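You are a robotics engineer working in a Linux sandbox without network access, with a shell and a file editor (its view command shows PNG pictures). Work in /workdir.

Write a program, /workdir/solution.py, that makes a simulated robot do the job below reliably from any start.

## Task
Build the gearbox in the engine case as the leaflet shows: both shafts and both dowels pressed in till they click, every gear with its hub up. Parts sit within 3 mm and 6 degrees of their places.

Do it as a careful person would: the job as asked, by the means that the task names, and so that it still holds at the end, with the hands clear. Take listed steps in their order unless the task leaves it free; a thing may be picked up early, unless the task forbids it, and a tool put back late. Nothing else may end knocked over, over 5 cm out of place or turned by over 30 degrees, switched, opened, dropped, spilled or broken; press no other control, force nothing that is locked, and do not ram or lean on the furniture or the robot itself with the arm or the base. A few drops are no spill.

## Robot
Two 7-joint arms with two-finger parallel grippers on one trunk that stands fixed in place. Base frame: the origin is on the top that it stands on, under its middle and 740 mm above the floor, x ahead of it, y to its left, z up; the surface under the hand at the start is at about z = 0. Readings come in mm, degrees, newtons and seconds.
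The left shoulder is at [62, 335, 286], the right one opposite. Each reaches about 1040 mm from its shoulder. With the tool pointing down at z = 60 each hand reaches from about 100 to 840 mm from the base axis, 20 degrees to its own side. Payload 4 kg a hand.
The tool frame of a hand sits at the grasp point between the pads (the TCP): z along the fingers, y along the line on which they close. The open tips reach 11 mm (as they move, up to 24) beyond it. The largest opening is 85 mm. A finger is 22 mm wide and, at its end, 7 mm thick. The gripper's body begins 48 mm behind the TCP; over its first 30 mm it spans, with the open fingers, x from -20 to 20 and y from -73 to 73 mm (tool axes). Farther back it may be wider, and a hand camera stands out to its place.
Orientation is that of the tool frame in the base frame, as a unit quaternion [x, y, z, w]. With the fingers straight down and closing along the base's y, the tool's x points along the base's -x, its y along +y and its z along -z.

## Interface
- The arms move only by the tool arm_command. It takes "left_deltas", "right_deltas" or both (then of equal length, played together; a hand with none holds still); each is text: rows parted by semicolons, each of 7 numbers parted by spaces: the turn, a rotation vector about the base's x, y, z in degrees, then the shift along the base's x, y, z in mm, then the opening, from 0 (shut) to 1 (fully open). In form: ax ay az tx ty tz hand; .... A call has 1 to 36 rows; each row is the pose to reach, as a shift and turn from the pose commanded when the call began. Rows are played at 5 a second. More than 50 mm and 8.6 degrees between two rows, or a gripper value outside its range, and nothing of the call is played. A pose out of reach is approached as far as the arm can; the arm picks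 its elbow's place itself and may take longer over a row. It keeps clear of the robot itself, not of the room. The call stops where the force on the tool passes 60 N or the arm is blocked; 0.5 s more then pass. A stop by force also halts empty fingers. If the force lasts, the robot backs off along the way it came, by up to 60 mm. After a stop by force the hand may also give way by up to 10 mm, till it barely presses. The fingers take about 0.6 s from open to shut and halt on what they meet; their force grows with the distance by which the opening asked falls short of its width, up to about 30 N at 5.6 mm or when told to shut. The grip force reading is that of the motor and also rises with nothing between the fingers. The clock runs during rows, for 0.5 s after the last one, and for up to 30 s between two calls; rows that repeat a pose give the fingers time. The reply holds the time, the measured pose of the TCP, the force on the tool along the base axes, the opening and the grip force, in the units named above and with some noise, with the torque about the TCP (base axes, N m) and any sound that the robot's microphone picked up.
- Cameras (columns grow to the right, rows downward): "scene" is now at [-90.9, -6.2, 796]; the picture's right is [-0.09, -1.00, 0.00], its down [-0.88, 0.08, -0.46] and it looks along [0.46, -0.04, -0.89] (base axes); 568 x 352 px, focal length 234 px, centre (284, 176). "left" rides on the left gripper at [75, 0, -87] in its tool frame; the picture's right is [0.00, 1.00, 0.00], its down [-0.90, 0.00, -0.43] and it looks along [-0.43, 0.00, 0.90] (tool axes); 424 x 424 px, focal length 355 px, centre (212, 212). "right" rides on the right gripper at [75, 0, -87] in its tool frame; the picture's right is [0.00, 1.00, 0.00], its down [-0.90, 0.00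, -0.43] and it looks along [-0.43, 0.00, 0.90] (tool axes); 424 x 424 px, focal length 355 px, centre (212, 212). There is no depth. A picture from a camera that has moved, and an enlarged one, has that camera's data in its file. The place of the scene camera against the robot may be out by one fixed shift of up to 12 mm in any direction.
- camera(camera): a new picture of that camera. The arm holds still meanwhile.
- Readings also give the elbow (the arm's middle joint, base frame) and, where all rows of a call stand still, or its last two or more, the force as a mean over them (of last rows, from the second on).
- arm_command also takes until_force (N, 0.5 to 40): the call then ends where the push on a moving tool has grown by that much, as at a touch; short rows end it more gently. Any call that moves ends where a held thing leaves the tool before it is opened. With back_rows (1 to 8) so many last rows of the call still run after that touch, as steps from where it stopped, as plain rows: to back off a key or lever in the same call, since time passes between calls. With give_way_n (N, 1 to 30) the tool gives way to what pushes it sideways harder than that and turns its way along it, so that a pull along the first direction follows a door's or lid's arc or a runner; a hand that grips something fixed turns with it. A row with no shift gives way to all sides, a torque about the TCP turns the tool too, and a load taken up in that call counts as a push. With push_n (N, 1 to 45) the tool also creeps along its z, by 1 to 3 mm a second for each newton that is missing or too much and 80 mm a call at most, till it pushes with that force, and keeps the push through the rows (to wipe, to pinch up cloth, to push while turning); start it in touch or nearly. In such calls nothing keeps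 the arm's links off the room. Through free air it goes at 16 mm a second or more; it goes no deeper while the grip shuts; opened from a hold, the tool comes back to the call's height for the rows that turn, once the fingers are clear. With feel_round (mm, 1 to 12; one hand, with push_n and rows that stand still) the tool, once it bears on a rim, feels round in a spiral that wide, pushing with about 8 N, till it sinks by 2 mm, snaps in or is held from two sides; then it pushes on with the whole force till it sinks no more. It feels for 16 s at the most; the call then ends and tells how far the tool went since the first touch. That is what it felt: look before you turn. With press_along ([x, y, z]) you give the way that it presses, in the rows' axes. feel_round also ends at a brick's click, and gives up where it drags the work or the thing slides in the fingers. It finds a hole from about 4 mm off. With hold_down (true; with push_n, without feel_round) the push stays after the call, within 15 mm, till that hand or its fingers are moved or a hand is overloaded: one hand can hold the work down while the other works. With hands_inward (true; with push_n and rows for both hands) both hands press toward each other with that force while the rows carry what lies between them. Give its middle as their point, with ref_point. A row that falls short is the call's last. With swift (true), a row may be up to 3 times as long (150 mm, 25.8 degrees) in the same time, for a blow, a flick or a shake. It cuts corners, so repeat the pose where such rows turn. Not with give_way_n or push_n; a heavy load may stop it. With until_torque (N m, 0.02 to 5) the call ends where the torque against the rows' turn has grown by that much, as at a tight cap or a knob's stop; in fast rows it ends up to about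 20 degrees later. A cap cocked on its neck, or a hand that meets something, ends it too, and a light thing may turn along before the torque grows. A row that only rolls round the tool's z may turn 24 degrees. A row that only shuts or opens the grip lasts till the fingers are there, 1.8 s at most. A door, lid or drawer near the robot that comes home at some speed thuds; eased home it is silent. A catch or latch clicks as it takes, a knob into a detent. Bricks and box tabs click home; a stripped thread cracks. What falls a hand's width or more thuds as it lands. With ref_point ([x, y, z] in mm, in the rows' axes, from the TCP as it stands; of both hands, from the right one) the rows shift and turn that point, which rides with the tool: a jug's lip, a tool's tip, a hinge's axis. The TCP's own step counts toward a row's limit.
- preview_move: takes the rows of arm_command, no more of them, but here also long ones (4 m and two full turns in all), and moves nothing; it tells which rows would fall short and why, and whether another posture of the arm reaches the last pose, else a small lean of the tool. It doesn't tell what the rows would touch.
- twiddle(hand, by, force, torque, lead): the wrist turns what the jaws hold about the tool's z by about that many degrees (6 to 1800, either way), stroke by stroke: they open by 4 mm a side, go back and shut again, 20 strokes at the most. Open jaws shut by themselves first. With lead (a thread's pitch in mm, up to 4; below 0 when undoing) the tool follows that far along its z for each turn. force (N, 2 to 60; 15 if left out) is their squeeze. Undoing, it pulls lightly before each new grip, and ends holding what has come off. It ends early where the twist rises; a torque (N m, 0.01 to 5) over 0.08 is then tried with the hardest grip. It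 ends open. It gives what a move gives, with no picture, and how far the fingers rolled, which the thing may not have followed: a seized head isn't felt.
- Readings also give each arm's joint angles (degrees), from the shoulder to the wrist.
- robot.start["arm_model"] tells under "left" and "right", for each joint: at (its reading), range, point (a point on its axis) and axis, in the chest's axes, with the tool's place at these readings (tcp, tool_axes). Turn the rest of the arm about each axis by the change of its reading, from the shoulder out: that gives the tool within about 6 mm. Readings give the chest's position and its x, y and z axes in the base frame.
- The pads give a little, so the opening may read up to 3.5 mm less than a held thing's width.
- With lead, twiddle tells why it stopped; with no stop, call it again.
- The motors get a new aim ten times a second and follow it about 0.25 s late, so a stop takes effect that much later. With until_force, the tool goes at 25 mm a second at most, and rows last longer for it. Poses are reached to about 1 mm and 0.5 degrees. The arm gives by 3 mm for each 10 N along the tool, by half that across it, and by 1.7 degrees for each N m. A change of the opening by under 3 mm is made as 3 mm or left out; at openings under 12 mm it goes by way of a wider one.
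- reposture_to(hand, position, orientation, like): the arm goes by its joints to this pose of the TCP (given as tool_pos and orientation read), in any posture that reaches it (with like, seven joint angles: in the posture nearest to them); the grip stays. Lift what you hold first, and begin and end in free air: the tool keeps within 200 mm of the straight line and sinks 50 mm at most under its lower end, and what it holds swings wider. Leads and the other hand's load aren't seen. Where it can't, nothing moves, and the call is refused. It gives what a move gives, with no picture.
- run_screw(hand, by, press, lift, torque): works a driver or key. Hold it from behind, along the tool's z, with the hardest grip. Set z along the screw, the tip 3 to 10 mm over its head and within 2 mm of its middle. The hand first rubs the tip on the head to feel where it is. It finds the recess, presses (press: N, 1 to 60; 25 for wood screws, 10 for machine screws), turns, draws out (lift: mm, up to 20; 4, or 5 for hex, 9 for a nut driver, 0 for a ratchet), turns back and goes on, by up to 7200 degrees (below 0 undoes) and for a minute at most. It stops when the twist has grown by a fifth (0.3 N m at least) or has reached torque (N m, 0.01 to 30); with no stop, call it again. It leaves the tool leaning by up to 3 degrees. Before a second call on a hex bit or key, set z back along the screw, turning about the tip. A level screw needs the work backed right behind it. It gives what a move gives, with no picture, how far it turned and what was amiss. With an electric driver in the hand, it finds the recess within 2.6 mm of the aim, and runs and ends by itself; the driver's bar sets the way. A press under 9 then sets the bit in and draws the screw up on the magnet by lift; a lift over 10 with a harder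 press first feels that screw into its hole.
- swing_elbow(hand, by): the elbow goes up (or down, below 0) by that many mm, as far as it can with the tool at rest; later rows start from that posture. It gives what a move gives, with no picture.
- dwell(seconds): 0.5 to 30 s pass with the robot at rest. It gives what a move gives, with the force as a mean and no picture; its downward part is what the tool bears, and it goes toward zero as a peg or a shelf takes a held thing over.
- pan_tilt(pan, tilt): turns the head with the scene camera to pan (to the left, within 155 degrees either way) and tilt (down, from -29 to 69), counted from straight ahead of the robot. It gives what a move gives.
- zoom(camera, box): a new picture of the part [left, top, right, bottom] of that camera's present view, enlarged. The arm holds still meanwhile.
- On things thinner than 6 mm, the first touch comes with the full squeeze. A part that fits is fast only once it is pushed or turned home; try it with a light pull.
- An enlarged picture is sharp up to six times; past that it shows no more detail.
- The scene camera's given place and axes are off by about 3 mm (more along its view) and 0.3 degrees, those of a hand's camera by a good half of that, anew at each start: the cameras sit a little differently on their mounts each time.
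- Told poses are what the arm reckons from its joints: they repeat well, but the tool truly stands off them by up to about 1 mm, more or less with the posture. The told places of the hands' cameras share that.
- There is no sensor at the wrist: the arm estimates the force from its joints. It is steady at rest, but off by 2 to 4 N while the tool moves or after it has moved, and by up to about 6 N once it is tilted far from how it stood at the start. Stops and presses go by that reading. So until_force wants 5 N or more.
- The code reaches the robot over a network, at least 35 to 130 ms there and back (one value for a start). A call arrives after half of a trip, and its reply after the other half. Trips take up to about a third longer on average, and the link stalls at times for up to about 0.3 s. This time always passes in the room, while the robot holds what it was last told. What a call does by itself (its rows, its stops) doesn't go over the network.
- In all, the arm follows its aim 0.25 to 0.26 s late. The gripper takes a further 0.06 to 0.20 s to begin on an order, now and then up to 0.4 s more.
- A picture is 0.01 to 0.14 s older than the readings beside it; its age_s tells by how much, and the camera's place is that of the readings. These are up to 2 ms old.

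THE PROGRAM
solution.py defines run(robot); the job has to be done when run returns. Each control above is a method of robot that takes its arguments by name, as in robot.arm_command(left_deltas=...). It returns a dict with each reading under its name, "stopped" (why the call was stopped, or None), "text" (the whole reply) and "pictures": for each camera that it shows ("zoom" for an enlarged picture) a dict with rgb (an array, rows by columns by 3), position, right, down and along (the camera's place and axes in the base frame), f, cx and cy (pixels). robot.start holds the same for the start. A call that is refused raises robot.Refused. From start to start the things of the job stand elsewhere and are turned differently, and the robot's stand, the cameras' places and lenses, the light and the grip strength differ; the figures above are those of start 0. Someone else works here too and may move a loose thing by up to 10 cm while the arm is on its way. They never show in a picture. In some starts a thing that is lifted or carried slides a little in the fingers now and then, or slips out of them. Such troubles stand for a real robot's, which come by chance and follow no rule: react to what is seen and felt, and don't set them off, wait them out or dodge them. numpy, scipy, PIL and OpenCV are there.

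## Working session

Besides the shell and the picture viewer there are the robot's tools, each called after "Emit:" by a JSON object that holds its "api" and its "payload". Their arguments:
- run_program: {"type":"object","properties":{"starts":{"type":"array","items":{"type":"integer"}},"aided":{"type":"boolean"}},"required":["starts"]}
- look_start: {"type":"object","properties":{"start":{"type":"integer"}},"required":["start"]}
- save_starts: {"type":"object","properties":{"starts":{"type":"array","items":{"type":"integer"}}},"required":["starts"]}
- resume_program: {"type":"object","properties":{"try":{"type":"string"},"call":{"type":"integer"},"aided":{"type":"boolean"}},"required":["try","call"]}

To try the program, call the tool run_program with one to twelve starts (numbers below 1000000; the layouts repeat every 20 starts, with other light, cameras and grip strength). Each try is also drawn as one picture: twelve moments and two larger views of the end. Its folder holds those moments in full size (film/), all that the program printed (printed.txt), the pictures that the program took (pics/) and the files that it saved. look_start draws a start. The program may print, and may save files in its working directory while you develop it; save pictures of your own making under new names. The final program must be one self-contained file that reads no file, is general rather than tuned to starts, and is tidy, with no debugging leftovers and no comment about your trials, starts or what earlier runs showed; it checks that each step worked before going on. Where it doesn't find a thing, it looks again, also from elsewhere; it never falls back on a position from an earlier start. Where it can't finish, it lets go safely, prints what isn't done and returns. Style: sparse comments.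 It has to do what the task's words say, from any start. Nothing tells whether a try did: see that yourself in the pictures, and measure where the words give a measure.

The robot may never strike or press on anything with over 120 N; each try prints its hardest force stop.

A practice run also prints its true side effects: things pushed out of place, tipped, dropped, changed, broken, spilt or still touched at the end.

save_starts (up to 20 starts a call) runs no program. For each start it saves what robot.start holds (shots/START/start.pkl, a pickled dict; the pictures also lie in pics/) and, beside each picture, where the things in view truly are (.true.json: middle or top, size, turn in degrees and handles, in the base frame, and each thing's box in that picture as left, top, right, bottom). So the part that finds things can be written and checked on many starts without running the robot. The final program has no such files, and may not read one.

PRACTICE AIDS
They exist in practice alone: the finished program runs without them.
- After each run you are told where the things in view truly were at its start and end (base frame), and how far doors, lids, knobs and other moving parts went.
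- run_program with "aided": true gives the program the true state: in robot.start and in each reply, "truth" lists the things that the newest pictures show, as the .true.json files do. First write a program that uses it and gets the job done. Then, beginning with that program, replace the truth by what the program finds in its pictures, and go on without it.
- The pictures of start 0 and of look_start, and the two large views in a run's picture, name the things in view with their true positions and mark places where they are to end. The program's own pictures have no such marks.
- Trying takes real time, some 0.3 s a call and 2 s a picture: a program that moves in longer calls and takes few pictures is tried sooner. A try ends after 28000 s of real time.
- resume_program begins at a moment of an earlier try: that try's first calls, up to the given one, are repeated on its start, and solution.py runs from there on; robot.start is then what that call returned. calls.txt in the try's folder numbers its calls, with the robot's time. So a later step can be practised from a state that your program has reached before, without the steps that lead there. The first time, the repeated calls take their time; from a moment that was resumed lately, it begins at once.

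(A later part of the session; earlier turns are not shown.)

```bash
cd /workdir; ls; cat mk.sh; wc -l dev/p*.py; cat /tmp/shaft.txt
```

```text
__pycache__
an.sh
dev
layouts.txt
lg.sh
mk.sh
pics
runs
shots
slips.sh
solution.py
start0
#!/bin/bash
# mk.sh [clean | drops 'SETTINGS']: builds solution.py from the parts (with the tracer unless "clean")
cd /workdir; cat dev/p[1-9]_*.py > solution.py; [ "$1" = clean ] || cat dev/trace.py >> solution.py
[ "$1" = drops ] && { cat dev/drops.py; echo "$2"; } >> solution.py
python3 -m py_compile solution.py
   81 dev/p1_geom.py
  270 dev/p2_shapes.py
  249 dev/p3_vision.py
  203 dev/p4_arm.py
  237 dev/p5_bench.py
  281 dev/p6_plan.py
  478 dev/p7_job.py
 1799 total
SEED=0; IN_CASE=.25; FLIP=0; DROP_CHANCE=dict(Gear=0, Tube=0, Dowel=0, Shaft=1)
def _b(self):
    for a in self.arms: self.persist(a.wake)
    self.persist(self.survey)
    for part in self.bench.parts[:2]:
        for a in self.arms: a.clicked = False
        self.persist(lambda: self.advance(part), part, 20)
Job.build = _b
```

```bash
cd /workdir; cat dev/p1_geom.py dev/p2_shapes.py
```

```text
"""Builds the gearbox of the leaflet: two shafts, seven gears, a bush and two dowels."""
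from collections import namedtuple
from functools import lru_cache
from itertools import product

import cv2
import numpy as np
from scipy.ndimage import map_coordinates
from scipy.spatial.transform import Rotation

X, Y, Z = np.eye(3)


class Trouble(Exception):
    """A step did not work; the caller may try it again."""


def unit(v):
    return np.asarray(v, float) / np.linalg.norm(v, axis=-1, keepdims=True)


def turn(axis, degrees):
    return Rotation.from_rotvec(np.radians(degrees) * np.asarray(axis, float)).as_matrix()


def heading(degrees):
    a = np.radians(degrees)
    return np.stack([np.cos(a), np.sin(a), np.zeros_like(a)], -1)


def bearing(v):
    return np.degrees(np.arctan2(v[1], v[0]))


def angle(u, v):
    return np.degrees(np.arccos(np.clip(unit(u) @ unit(v), -1, 1)))


def swing(u, v):
    """The shortest turn that takes direction u to v."""
    axis = np.cross(u, v)
    if np.linalg.norm(axis) < 1e-9:
        axis = np.cross(u, [0.6, 0.8, 0.01])
    return turn(unit(axis), angle(u, v))


class Pose(namedtuple('Pose', 'p R')):
    def __matmul__(self, other):
        return Pose(self.at(other.p), self.R @ other.R)

    def at(self, points):
        return np.asarray(points, float) @ self.R.T + self.p

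    def local(self, points):
        return (np.asarray(points, float) - self.p) @ self.R

    def inverse(self):
        return Pose(-self.p @ self.R, self.R.T)

    def shifted(self, by):
        return Pose(self.p + by, self.R)

    @property
    def axis(self):
        return self.R[:, 2]


def pivoted(pose, point, R):
    return Pose(point + R @ (pose.p - point), R @ pose.R)


def near(a, b, mm, degrees):
    return np.linalg.norm(a.p - b.p) < mm and np.degrees(Rotation.from_matrix(a.R @ b.R.T).magnitude()) < degrees


def tool_axes(azimuth, pitch=0.0):
    """Fingers down with the camera toward the azimuth; a positive pitch brings the camera on top."""
    x = heading(azimuth)
    y = np.cross(-Z, x)
    return turn(y, pitch) @ np.column_stack([x, y, -Z])



# ---------------------------------------------------------------- shapes
# A contour is an array of rows: a point on an edge, then the direction of that edge.

def ring(radius, z, centre=(0, 0), count=48, facing=None, least=0):
    out = heading(np.arange(count) * 360 / count)
    if facing is not None:
        out = out[out @ facing > least]
    return np.hstack([out * radius + [*centre, z], np.cross(Z, out)])


def strokes(corners, spacing):
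    rows = []
    for a, b in zip(corners[:-1], corners[1:]):
        a, b = np.array(a, float), np.array(b, float)
        count = int(np.linalg.norm(b - a) / spacing) + 1
        rows += [np.r_[a + (b - a) * (k + .5) / count, unit(b - a)] for k in range(count)]
    return np.array(rows)


def uprights(feet, levels):
    return np.array([[*foot[:2], z, *Z] for foot in feet for z in levels]).reshape(-1, 6)


def sides(radius, low, high, eye, spacing=1.0):
    """The two lines along which a cylinder round the z axis stands out when seen from the eye."""
    away = np.degrees(np.arccos(min(radius / max(np.hypot(*eye[:2]), 1e-6), 1)))
    return uprights(radius * heading(bearing(eye) + np.array([-away, away])), np.arange(low + spacing / 2, high, spacing))


def cylinder(radius, *levels, centre=(0, 0), count=24):
    return np.vstack([ring(radius, z, centre, count)[:, :3] for z in levels])


def block(x, y, z, spacing=1e4):
    """Points on the faces of a box; by default just its corners."""
    grid = np.stack(np.meshgrid(*(np.linspace(a, b, int((b - a) / spacing) + 2) for a, b in (x, y, z))), -1)
    face = np.ones(grid.shape[:3], bool)
    face[1:-1, 1:-1, 1:-1] = False
    return grid[face]


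def tilts(step, most, least=0):
    rings = [(t, round(360 * np.sin(np.radians(t)) / step)) for t in np.arange(least, most + 1, step)]
    return [turn(heading(d), t) for t, count in rings for d in np.linspace(0, 360, max(count, 1), endpoint=False)]


def lying(step, span):
    return [turn(Z, a) @ turn(Y, 90) for a in range(0, span, step)]


class Shape:
    """Lengths are in mm. A part's origin is the middle of its foot and its z axis runs up through it."""
    spins = (0,)
    two_way = False
    least_seen = .6
    level_bias = 1.05

    def sketch(self, eye):
        return self.contour(eye)

    def trust(self, eye):
        return 1.0

    def pieces(self):
        return [self.hull]

    def middle(self, pose):
        return pose.at(Z * self.height / 2)


class Gear(Shape):
    height, face, hub_width, module = 16.0, 10.0, 24.8, 1.75
    grip_level = 1.0

    def __init__(self, teeth):
        pitch = teeth * self.module / 2
        self.radius, self.width = pitch + 1.75, 2 * pitch - .6
        self.spins = np.arange(10) * 36 / teeth
        flank = [(-2.1, .33), (.05, .25), (1.75, .10)]
        tooth = strokes([(pitch + r) * heading(s * w * 360 / teeth) for s in (-1, 1) for r, w in flank[::-s]], 1.3)
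        self.teeth = np.vstack([(tooth.reshape(-1, 3) @ turn(Z, k * 360 / teeth).T).reshape(-1, 6)
                                for k in range(teeth)])
        self.band = ring(pitch, 0, count=144)
        self.band[:, 3:] = unit(self.band[:, :3])
        crests = (np.arange(teeth)[:, None] + [-.1, .1]).ravel() * 360 / teeth
        self.ridges = uprights(self.radius * heading(crests), np.linspace(1.5, 8.5, 6))
        self.flutes = uprights(pitch * heading(np.arange(0, 360, 5)), np.linspace(2, 8, 4))
        self.hub = np.vstack([ring(9.05, self.height, count=72), ring(12, self.height, count=4 * teeth)])
        self.bore = ring(8.9, 0, count=120)
        self.hull = np.vstack([cylinder(pitch, 0, self.face), cylinder(12.4, self.height), cylinder(6, 0, count=4)])

    def pieces(self):
        return [cylinder(self.radius, 0, self.face), cylinder(self.hub_width / 2, 0, self.height)]

    def outline(self, rim, side, eye):
        def in_front(rows, least):
            return rows[unit(rows[:, :2]) @ unit(eye[:2]) > least]

        def passing(rows, level):
            """How far from the axis the lines of sight to the rows cross a level."""
            share = (level - rows[:, 2:3]) / (eye[2] - rows[:, 2:3] + 1e-6)
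            return np.hypot(*(rows[:, :2] + (eye[:2] - rows[:, :2]) * share.clip(0, 1)).T)

        top = rim + [0, 0, self.face, 0, 0, 0]
        openness = abs(unit(eye - Z * self.face / 2)[2])
        hub = np.vstack([self.hub, sides(12.4, self.face, self.height, eye, .25)]) if openness < .7 else self.hub
        if eye[2] < 0:
            face, far = np.vstack([rim, self.bore, hub[passing(hub, self.face) > self.radius]]), top
        else:
            face, far = np.vstack([top[passing(top, self.height) > 12.6], hub]), rim
        if openness > .7:
            return face
        return np.vstack([face, in_front(far, .2), in_front(side, .15)])

    def contour(self, eye):
        return self.outline(self.teeth, self.ridges, eye)

    def sketch(self, eye):
        return self.outline(self.band, self.flutes, eye)

    def trust(self, eye):
        """Seen from its flat side a gear has no edge that the hub side lacks."""
        return .85 if unit(eye)[2] < -.7 else 1.0

    def attitudes(self):
        return [tilts(9, 45), tilts(12, 78, 54), tilts(10, 90, 90), tilts(12, 138, 102), tilts(10, 180, 150)]


class Tube(Shape):
    two_way = True

    def __init__(self, radius, bore, height, chamfer, grip_level):
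        self.radius, self.bore, self.height, self.chamfer = radius, bore, height, chamfer
        self.width, self.grip_level = 2 * radius, grip_level
        self.hull = cylinder(radius, 0, height)

    def contour(self, eye):
        r, h, c = self.radius, self.height, self.chamfer
        near, far = (h, 0) if eye[2] > h / 2 else (0, h)
        toward = eye * [1, 1, 0]
        steep = abs(eye[2] - h / 2) / np.linalg.norm(eye - h / 2 * Z)
        rows = [sides(r, c, h - c, eye, .7)[:None if steep < .9 else 0]]
        if steep > .25:
            rows += [ring(self.bore, near), ring(r - c, near)]
        else:
            rows += [ring(r - c, near, facing=toward)]
        if steep < .97:
            inset = min(c * (1 - steep) * 1.5, c)
            rows += [ring(r - inset, far + np.sign(near - far) * (c - inset), facing=toward)]
        return np.vstack(rows)

    def attitudes(self):
        if self.height > self.width:
            return [tilts(9, 0), lying(10, 180), tilts(12, 78, 18)]
        return [tilts(9, 45), lying(10, 180), tilts(12, 78, 54)]


class Dowel(Tube):
    level_bias = 1.25

    def sheen(self, eye):
        """The streaks of light that run along the polished side."""
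        return uprights(self.radius * heading(bearing(eye) + np.arange(-50, 51, 20)), np.linspace(3, self.height - 3, 7))

    def sketch(self, eye):
        broadside = abs(unit(eye - Z * self.height / 2)[2]) < .4
        return np.vstack([self.contour(eye)] + [self.sheen(eye)] * int(broadside))


class Shaft(Shape):
    height, radius, width = 110.0, 8.2, 16.4
    grip_level = 44.0

    def __init__(self, journal, collar, step, widest):
        self.journal, self.collar, self.step, self.widest = journal, collar, step, widest
        self.hull = np.vstack(self.pieces())

    def pieces(self):
        return [cylinder(6, 0, self.height), cylinder(self.radius, 16, self.step), cylinder(self.widest, 14, self.collar)]

    def above(self, level):
        return np.vstack([cylinder(6.5, level, self.height), cylinder(8.7, level, max(level, self.step))])

    def contour(self, eye):
        toward = unit(eye * [1, 1, 0] + 1e-6)
        if unit(eye - Z * self.height / 2)[2] < .65:
            return self.side_view(eye, toward)
        rows = [sides(self.radius, self.collar + 5, self.step - 2, eye, 1.5),
                sides(6, self.step + 6, self.height - 2, eye),
                ring(10, self.collar, facing=toward), ring(self.radius, self.collar, facing=toward),
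                ring(6.5, self.step, facing=toward)]
        return np.vstack(rows + [ring(4.5, self.height)] * int(eye[2] > self.height))

    def side_view(self, eye, toward):
        sections = [(self.journal, 2, 12), (self.widest, 16, min(self.collar, 26)), (10, 27, self.collar),
                    (self.radius, self.collar + 2, self.step - 3), (6, self.step + 2, self.height - 2)]
        edges = [(self.journal - 1.3, 0, eye[2] < 0), (10, 13.5, False), (10, self.collar, False),
                 (4.5, self.height, eye[2] > self.height)]
        arcs = [ring(radius, z, facing=-toward if open_end else toward, least=.4) for radius, z, open_end in edges]
        return np.vstack([sides(*section, eye) for section in sections] + arcs)

    def attitudes(self):
        return [tilts(9, 0), lying(4, 360), *(tilts(4, tilt, tilt) for tilt in (60, 75, 105))]


class Outline(Shape):
    def __init__(self, *rows, least_seen=.25):
        self.rows, self.least_seen = np.vstack(rows), least_seen
        self.height = self.rows[:, 2].max()

    def contour(self, eye):
        return self.rows


# The case: origin under the main bearing, x toward the counter bearing.
CASE_FLOOR, DECK, BOSS_TOP, FLANGE = 5.0, 18.5, 24.6, 26.0
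CRANK_BEARING, MAIN_BEARING, COUNTER_BEARING = (-73.7, 0), (0, 0), (41.7, 0)
BOSSES = (-108.2, -34.2), (74.6, 42.4)
LUGS = (-73.7, 61.5), (-1.6, 60.2), (90.5, -6), (66.6, -61.2), (-11.6, -71), (-73.6, -63), (-133.9, 11.6)
CASE_MIDDLE = -20, 0, DECK
CASE_WALL = np.array([(-132, 0), (-128, 23), (-115, 42), (-96, 54), (-74, 58), (67, 56), (83, 50), (89, 34), (89, -36),
                      (83, -52), (67, -58), (-12, -68), (-74, -60), (-96, -55), (-115, -43), (-128, -23), (-132, 0)])
CASE = Outline(*(ring(r, DECK, MAIN_BEARING) for r in (6.4, 8.8, 12.4, 17.7)),
               *(ring(r, DECK, COUNTER_BEARING) for r in (7.9, 10.3, 13.9, 19.2)),
               *(ring(r, DECK - 1.3, CRANK_BEARING, 64) for r in (11.2, 15.1, 22.3, 26.1, 31.3)),
               *(ring(r, BOSS_TOP, boss) for boss in BOSSES for r in (5.4, 9.8)),
               *(ring(7.2, FLANGE, lug, 32) for lug in LUGS), least_seen=.09)
CASE_POSTS = [cylinder(31.5, CASE_FLOOR, DECK, centre=CRANK_BEARING),
              *(cylinder(19, CASE_FLOOR, DECK, centre=place) for place in (MAIN_BEARING, COUNTER_BEARING)),
              *(cylinder(10, CASE_FLOOR, BOSS_TOP, centre=boss) for boss in BOSSES)]
CASE_RIBS = [np.vstack([cylinder(1.8, 13, centre=CRANK_BEARING + r * heading(a)[:2]) for r in (31, 54)])
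             for a in range(60, 301, 60)]
CASE_HULL = np.vstack([cylinder(8, 0, FLANGE, centre=corner, count=8) for corner in (*LUGS, *CASE_WALL)])

# The parts board, with its mat and the rack for the shafts: origin on the table under its middle.
BOARD_BLOCK = block((-350, 350), (-130, 130), (0, 12))
MAT_BLOCK = block((-130, 130), (-114, 66), (12, 14))
RACK_BLOCK = block((161, 279), (70, 110), (12, 30))
RACK_FLOOR = 16.0
RACK_HOLES = (190, 90, RACK_FLOOR), (250, 90, RACK_FLOOR)
BOARD = Outline(strokes([(-350, -130, 12), (350, -130, 12), (350, 130, 12), (-350, 130, 12), (-350, -130, 12)], 3))

# The leaflet leans back from its foot line, the x axis.
LEAFLET_SLOPE, LEAFLET_TOP = np.tan(np.radians(30)), 270
LEAFLET_SHEET = np.array([(x, z * LEAFLET_SLOPE - 2, z) for x in range(-216, 217, 24) for z in range(0, LEAFLET_TOP + 1, 15)])
LEAFLET = Outline(strokes([(-210, 30, 52), (-210, 0, 0), (210, 0, 0), (210, 30, 52)], 3))

# The edges of the open fingers' pads as a hand camera sees them, in the tool frame.
PADS = Outline(*(strokes(np.array(edge) * [1, side, 1], .6) for side in (-1, 1) for edge in (
    [(10.55, 44.45, -25), (10.55, 44.45, 7.7)], [(10.55, 49.6, -25), (10.55, 49.6, 7.7)],
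    [(10.55, 45, 8.2), (10.55, 49, 8.2)], [(10.55, 45, -25.85), (10.55, 49, -25.85)],
    [(-5, 42.6, 10.9), (5, 42.6, 10.9)])))

MAIN_SHAFT, COUNTERSHAFT = Shaft(5.8, 32, 79, 12), Shaft(7.3, 16, 94, 10)
SILVER = [Gear(teeth) for teeth in (35, 30, 26, 22)]
BLACK = [Gear(teeth) for teeth in (17, 21, 25)]
BUSH = Tube(11.9, 8.55, 11.0, .3, grip_level=1.0)
DOWEL = Dowel(5.0, 3.2, 22.0, .9, grip_level=14.0)

# The leaflet's steps: each part, its seat in the case and the height of its foot there.
STEPS = [('black main shaft', MAIN_SHAFT, MAIN_BEARING, 6), ('silver countershaft', COUNTERSHAFT, COUNTER_BEARING, 6),
         ('largest silver gear', SILVER[0], COUNTER_BEARING, 22),
         ('large silver gear', SILVER[1], COUNTER_BEARING, 38), ('small black gear', BLACK[0], MAIN_BEARING, 38),
         ('small silver gear', SILVER[2], COUNTER_BEARING, 54), ('middle black gear', BLACK[1], MAIN_BEARING, 54),
         ('smallest silver gear', SILVER[3], COUNTER_BEARING, 70), ('large black gear', BLACK[2], MAIN_BEARING, 70),
         ('bronze bush', BUSH, COUNTER_BEARING, 86),
         ('first dowel', DOWEL, BOSSES[0], 16), ('second dowel', DOWEL, BOSSES[1], 16)]
SHAFT_TOP = 116.0
```

```bash
cd /workdir; cat dev/p3_vision.py
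```

```text
# ---------------------------------------------------------------- vision

Fit = namedtuple('Fit', 'score pose')
FAINT, HUE_WEIGHT = .07, 2.5
HEAD_LEVEL = 600


class Picture:
    def __init__(self, rgb, pose, f, centre):
        self.rgb, self.pose, self.f, self.centre = rgb.astype(np.float32), pose, f, np.array(centre, float)
        self.mask = np.ones(rgb.shape[:2], np.float32)
        self.slopes = {}

    @classmethod
    def of(cls, shot, shift=0):
        pose = Pose(shot['position'] + shift, np.column_stack([shot['right'], shot['down'], shot['along']]))
        return cls(shot['rgb'], pose, shot['f'], (shot['cx'] - .5, shot['cy'] - .5))

    def project(self, points):
        local = self.pose.local(points)
        return self.centre + self.f * local[..., :2] / local[..., 2:]

    def ray(self, pixel):
        return self.pose.R @ np.r_[(np.asarray(pixel) - self.centre) / self.f, 1]

    def lift(self, pixel, z):
        ray = self.ray(pixel)
        return self.pose.p + ray * (z - self.pose.p[2]) / ray[2]

    def density(self, point):
        return self.f / self.pose.local(point)[2]

    def hide(self, points):
        """Leaves the part of the picture that a convex body covers out of all matching."""
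        ahead = points[self.pose.local(points)[:, 2] > 10]
        if len(ahead) > 2:
            cv2.fillConvexPoly(self.mask, cv2.convexHull(self.project(ahead).round().astype(np.int32)), 0)

    def without(self, bodies):
        other = Picture(self.rgb, self.pose, self.f, self.centre)
        other.mask = self.mask.copy()
        for body in bodies:
            other.hide(body)
        return other

    def moved(self, motion):
        """The picture that the camera would have taken had it been moved along with the things."""
        other = self.without([])
        other.pose = motion @ self.pose
        return other

    def shows(self, pixels):
        return sample(self.mask, pixels) > .99

    def faces(self, point):
        pixel = self.project(point)
        return self.pose.local(point)[2] > 10 and (pixel > 0).all() and (pixel < self.mask.shape[::-1]).all()

    def sees(self, point):
        return self.faces(point) and self.shows(self.project([point]))[0]

    def colour(self, points):
        u, v = self.project(points).T
        return np.stack([map_coordinates(self.rgb[..., c], [v, u], order=1, mode='nearest') for c in range(3)], -1)

    def warped(self, point, along, density, half):
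        """The same view, turned to look along a direction and cut to +-half mm round a point."""
        R = swing(self.pose.axis, along) @ self.pose.R if along[2] > -.999 else np.array([-Y, -X, -Z]).T
        local = (point - self.pose.p) @ R
        size = np.ceil(np.broadcast_to(half, 2) * density).astype(int)
        f = density * local[2]
        centre = size - f * local[:2] / local[2]
        source = np.array([[self.f, 0, self.centre[0]], [0, self.f, self.centre[1]], [0, 0, 1]])
        target = np.array([[f, 0, centre[0]], [0, f, centre[1]], [0, 0, 1]])
        shrink = self.density(point) / density
        rgb = cv2.GaussianBlur(self.rgb, (0, 0), .4 * shrink) if shrink > 1.5 else self.rgb
        warp = source @ self.pose.R.T @ R @ np.linalg.inv(target), tuple(2 * size + 1)
        rgb = cv2.warpPerspective(rgb, *warp, None, cv2.INTER_CUBIC | cv2.WARP_INVERSE_MAP, cv2.BORDER_REPLICATE)
        view = Picture(np.clip(rgb, 0, 255), Pose(self.pose.p, R), f, centre)
        view.mask = cv2.warpPerspective(self.mask, *warp, None, cv2.INTER_NEAREST | cv2.WARP_INVERSE_MAP)
        return view

    def edges(self, blur):
        """Squared gradient of the log colours as complex numbers, so that light and dark sides count alike."""
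        blur = max(round(blur * 2) / 2, .7)
        if blur not in self.slopes:
            logs = np.log(self.rgb + 12)
            smooth = cv2.GaussianBlur(logs + HUE_WEIGHT * (logs - logs.mean(2, keepdims=True)), (0, 0), blur)
            slope = cv2.Scharr(smooth, -1, 1, 0) + 1j * cv2.Scharr(smooth, -1, 0, 1)
            self.slopes[blur] = ((slope * np.float32(np.hypot(blur, .8) / 13)) ** 2).mean(2)
        return self.slopes[blur]

    def directions(self, blur):
        edges = self.edges(blur)
        return edges * self.mask / (np.abs(edges) + FAINT ** 2)

    def trace(self, contour, pose):
        """Points of a contour in the base frame, their pixels and the normals there."""
        points = pose.at(contour[:, :3])
        pixels = self.project(points)
        ahead = self.project(points + .05 * contour[:, 3:] @ pose.R.T) - pixels
        return points, pixels, unit(ahead[:, ::-1] * [1, -1] + 1e-12)


def score_of(fit):
    return fit.score


def sample(field, pixels):
    return map_coordinates(field, [pixels[..., 1], pixels[..., 0]], order=1)


def doubled(normals):
    return (normals[:, 0] - 1j * normals[:, 1]) ** 2


def alignment(picture, contour, pose, blur):
    """For each point of a contour that shows, how well an edge of the picture runs along it."""
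    _, pixels, normals = picture.trace(contour, pose)
    seen = picture.shows(pixels)
    edges = sample(picture.edges(blur * picture.density(pose.p)), pixels[seen])
    return (edges * doubled(normals[seen])).real / (np.abs(edges) + FAINT ** 2)


def agreement(picture, shape, pose):
    """How much of the shape's contour lies on edges of the picture: 0 for none, near 1 for all."""
    contour = shape.contour(pose.local(picture.pose.p))
    along = alignment(picture, contour, pose, .2)
    return along.sum() / max(len(along), shape.least_seen * len(contour))


def extent(pixels, density):
    """A weight for the length of a contour: of two that fit as well, the one that explains more is likelier."""
    return np.sqrt(len(np.unique(np.round(pixels / density) @ [1, 1j])))


def sweep(view, shape, middle, turns, peaks=1, cell=1, within=None):
    """Slides the shape over the whole view in each attitude and lists the best places, best first."""
    field = cv2.GaussianBlur(view.directions(.7).view(np.float32).reshape(*view.rgb.shape[:2], 2), (0, 0), .7 * cell)
    field = np.ascontiguousarray(field[::cell, ::cell])
    found = []
    for R in turns:
        pose = Pose(middle - R[:, 2] * shape.height / 2, R)
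        eye = pose.local(view.pose.p)
        _, pixels, normals = view.trace(shape.sketch(eye), pose)
        corner = np.floor(pixels.min(0))
        cells = np.round((pixels - corner) / cell).astype(int)
        if (cells.max(0)[::-1] >= field.shape[:2]).any():
            continue
        stencil = np.zeros(cells.max(0)[::-1] + 1, np.complex64)
        np.add.at(stencil, (cells[:, 1], cells[:, 0]), doubled(normals).conj() / len(cells))
        scores = cv2.matchTemplate(field, stencil.view(np.float32).reshape(*stencil.shape, 2), cv2.TM_CCORR)
        weight = shape.trust(eye) * extent(pixels, view.density(middle))
        allowed = within and cv2.circle(np.zeros(scores.shape, np.uint8), (corner / cell).astype(int).tolist(),
                                        int(within * view.density(middle) / cell), 1, -1)
        for _ in range(peaks):
            _, best, _, place = cv2.minMaxLoc(scores, allowed)
            shift = (cell * np.array(place) - corner) / view.density(middle)
            found.append(Fit(best * weight, pose.shifted(view.pose.R[:, :2] @ shift)))
            cv2.circle(scores, place, 20 // cell, -1, -1)
    return sorted(found, key=score_of, reverse=True)


def distinct(fits, shape, spacing):
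    kept = []
    for fit in fits:
        if all(np.linalg.norm(shape.middle(fit.pose) - shape.middle(k.pose)) > spacing for k in kept):
            kept.append(fit)
    return kept


def refine(picture, shape, pose, slack, reaches=(1.2, .6, .3)):
    """Draws the contour onto the nearest edges. The slack holds the doubt in x, y, z (mm) and their turns (deg)."""
    start = pose
    doubt = np.r_[slack[:3], np.radians(slack[3:])]
    for reach in np.repeat(reaches, 3):
        density = picture.density(pose.p)
        span = max(reach * density, 1.0)
        steps = np.linspace(-2, 2, 17)
        points, pixels, normals = picture.trace(shape.contour(pose.local(picture.pose.p)), pose)
        across = pixels[:, None] + span * steps[:, None] * normals[:, None]
        edge = (sample(picture.edges(span / 3), across) * doubled(normals)[:, None]).real.clip(0)
        pull = (edge * np.exp(-steps ** 2)) ** 1.5 + 1e-12
        offset = pull @ steps / pull.sum(1)
        strength = edge.max(1)
        weight = picture.shows(pixels) * strength / (strength + FAINT ** 2) / (1 + (2 * offset) ** 2)
        local = picture.pose.local(points)
        push = np.c_[normals, -(normals * local[:, :2]).sum(1) / local[:, 2]] @ picture.pose.R.T
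        push *= picture.f / local[:, 2:]
        J = np.hstack([push, np.cross(points - pose.p, push)])
        weight /= max(span / 20, .05 * density) ** 2 * len(weight)
        gone = np.r_[pose.p - start.p, Rotation.from_matrix(pose.R @ start.R.T).as_rotvec()]
        change = np.linalg.solve(J.T * weight @ J + np.diag(doubt ** -2),
                                 J.T * weight @ (1.3 * offset * span) - gone / doubt ** 2)
        pose = Pose(pose.p + change[:3], Rotation.from_rotvec(change[3:]).as_matrix() @ pose.R)
    return Fit(agreement(picture, shape, pose), pose)


def polish(picture, shape, pose, slack):
    """Refines a rough pose; a gear is first turned so that its teeth lie on those in the picture."""
    for reaches in ((1.2, .8), (.8, .5, .3)):
        pose = max((Pose(pose.p, pose.R @ turn(Z, spin)) for spin in shape.spins),
                   key=lambda spun: agreement(picture, shape, spun))
        fit = refine(picture, shape, pose, slack, reaches)
        pose = fit.pose
    return fit


def tints(rgb):
    """Warmth, greenness and brightness of colours."""
    r, g, b = np.moveaxis(np.log(rgb + 12), -1, 0)
    return r - b, g - (r + b) / 2, (r + g + b) / 3


def looks_right(picture, shape, fit):
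    """Tells the bush and the shafts by their colour, and a dowel from ribs and holes by its sheen."""
    pose = fit.pose
    if shape is BUSH:
        return tints(np.median(picture.colour(pose.at(cylinder(10.2, shape.height))), 0))[0] > .35
    if isinstance(shape, Shaft) and pose.axis[2] > .97:
        own, usual = np.median(picture.colour(pose.at(cylinder(2, 45, 55, 65))), 0), np.median(picture.rgb, (0, 1))
        return (tints(own)[2] < tints(usual)[2] - .5) == (shape is MAIN_SHAFT)
    if shape is DOWEL and picture.pose.p[2] < HEAD_LEVEL and fit.score < .72:
        sheen = shape.sheen(pose.local(picture.pose.p))
        return abs(pose.axis[2]) < .5 and alignment(picture, sheen, pose, .4).sum() > .4 * len(sheen)
    return True


def find(picture, shape, middle, within, slack, attitudes=None, guess=None):
    """The best fit of a part whose middle lies within so many mm of the line of sight to a point."""
    def merit(fit):
        eye = fit.pose.local(picture.pose.p)
        pixels = picture.trace(shape.contour(eye), fit.pose)[1]
        level = fit.pose.axis[2] > .997 or shape.two_way and abs(fit.pose.axis[2]) < .15
        odds = shape.trust(eye) * (shape.level_bias if level else 1) * (1 if looks_right(picture, shape, fit) else .5)
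        return fit.score * odds * extent(pixels, picture.density(fit.pose.p))

    sight = unit(middle - picture.pose.p)
    view = picture.warped(middle, sight, min(picture.density(middle), 2.0),
                          np.hypot(shape.radius, shape.height / 2) * 1.15 + within)
    rough = [fit.pose for turns in attitudes or shape.attitudes()
             for fit in sweep(view, shape, middle, turns, within=within + 3)[:2]]
    best = max((polish(picture, shape, pose, slack) for pose in rough + [guess] * bool(guess)), key=merit)
    if isinstance(shape, Gear):
        # Leaning as far to the other side of the line of sight, a round thing looks much the same.
        mirrored = pivoted(best.pose, shape.middle(best.pose), swing(best.pose.axis, turn(sight, 180) @ best.pose.axis))
        best = max(best, polish(picture, shape, mirrored, slack), key=lambda fit: merit(fit) * (7 + abs(fit.pose.axis[2])))
    return best
```

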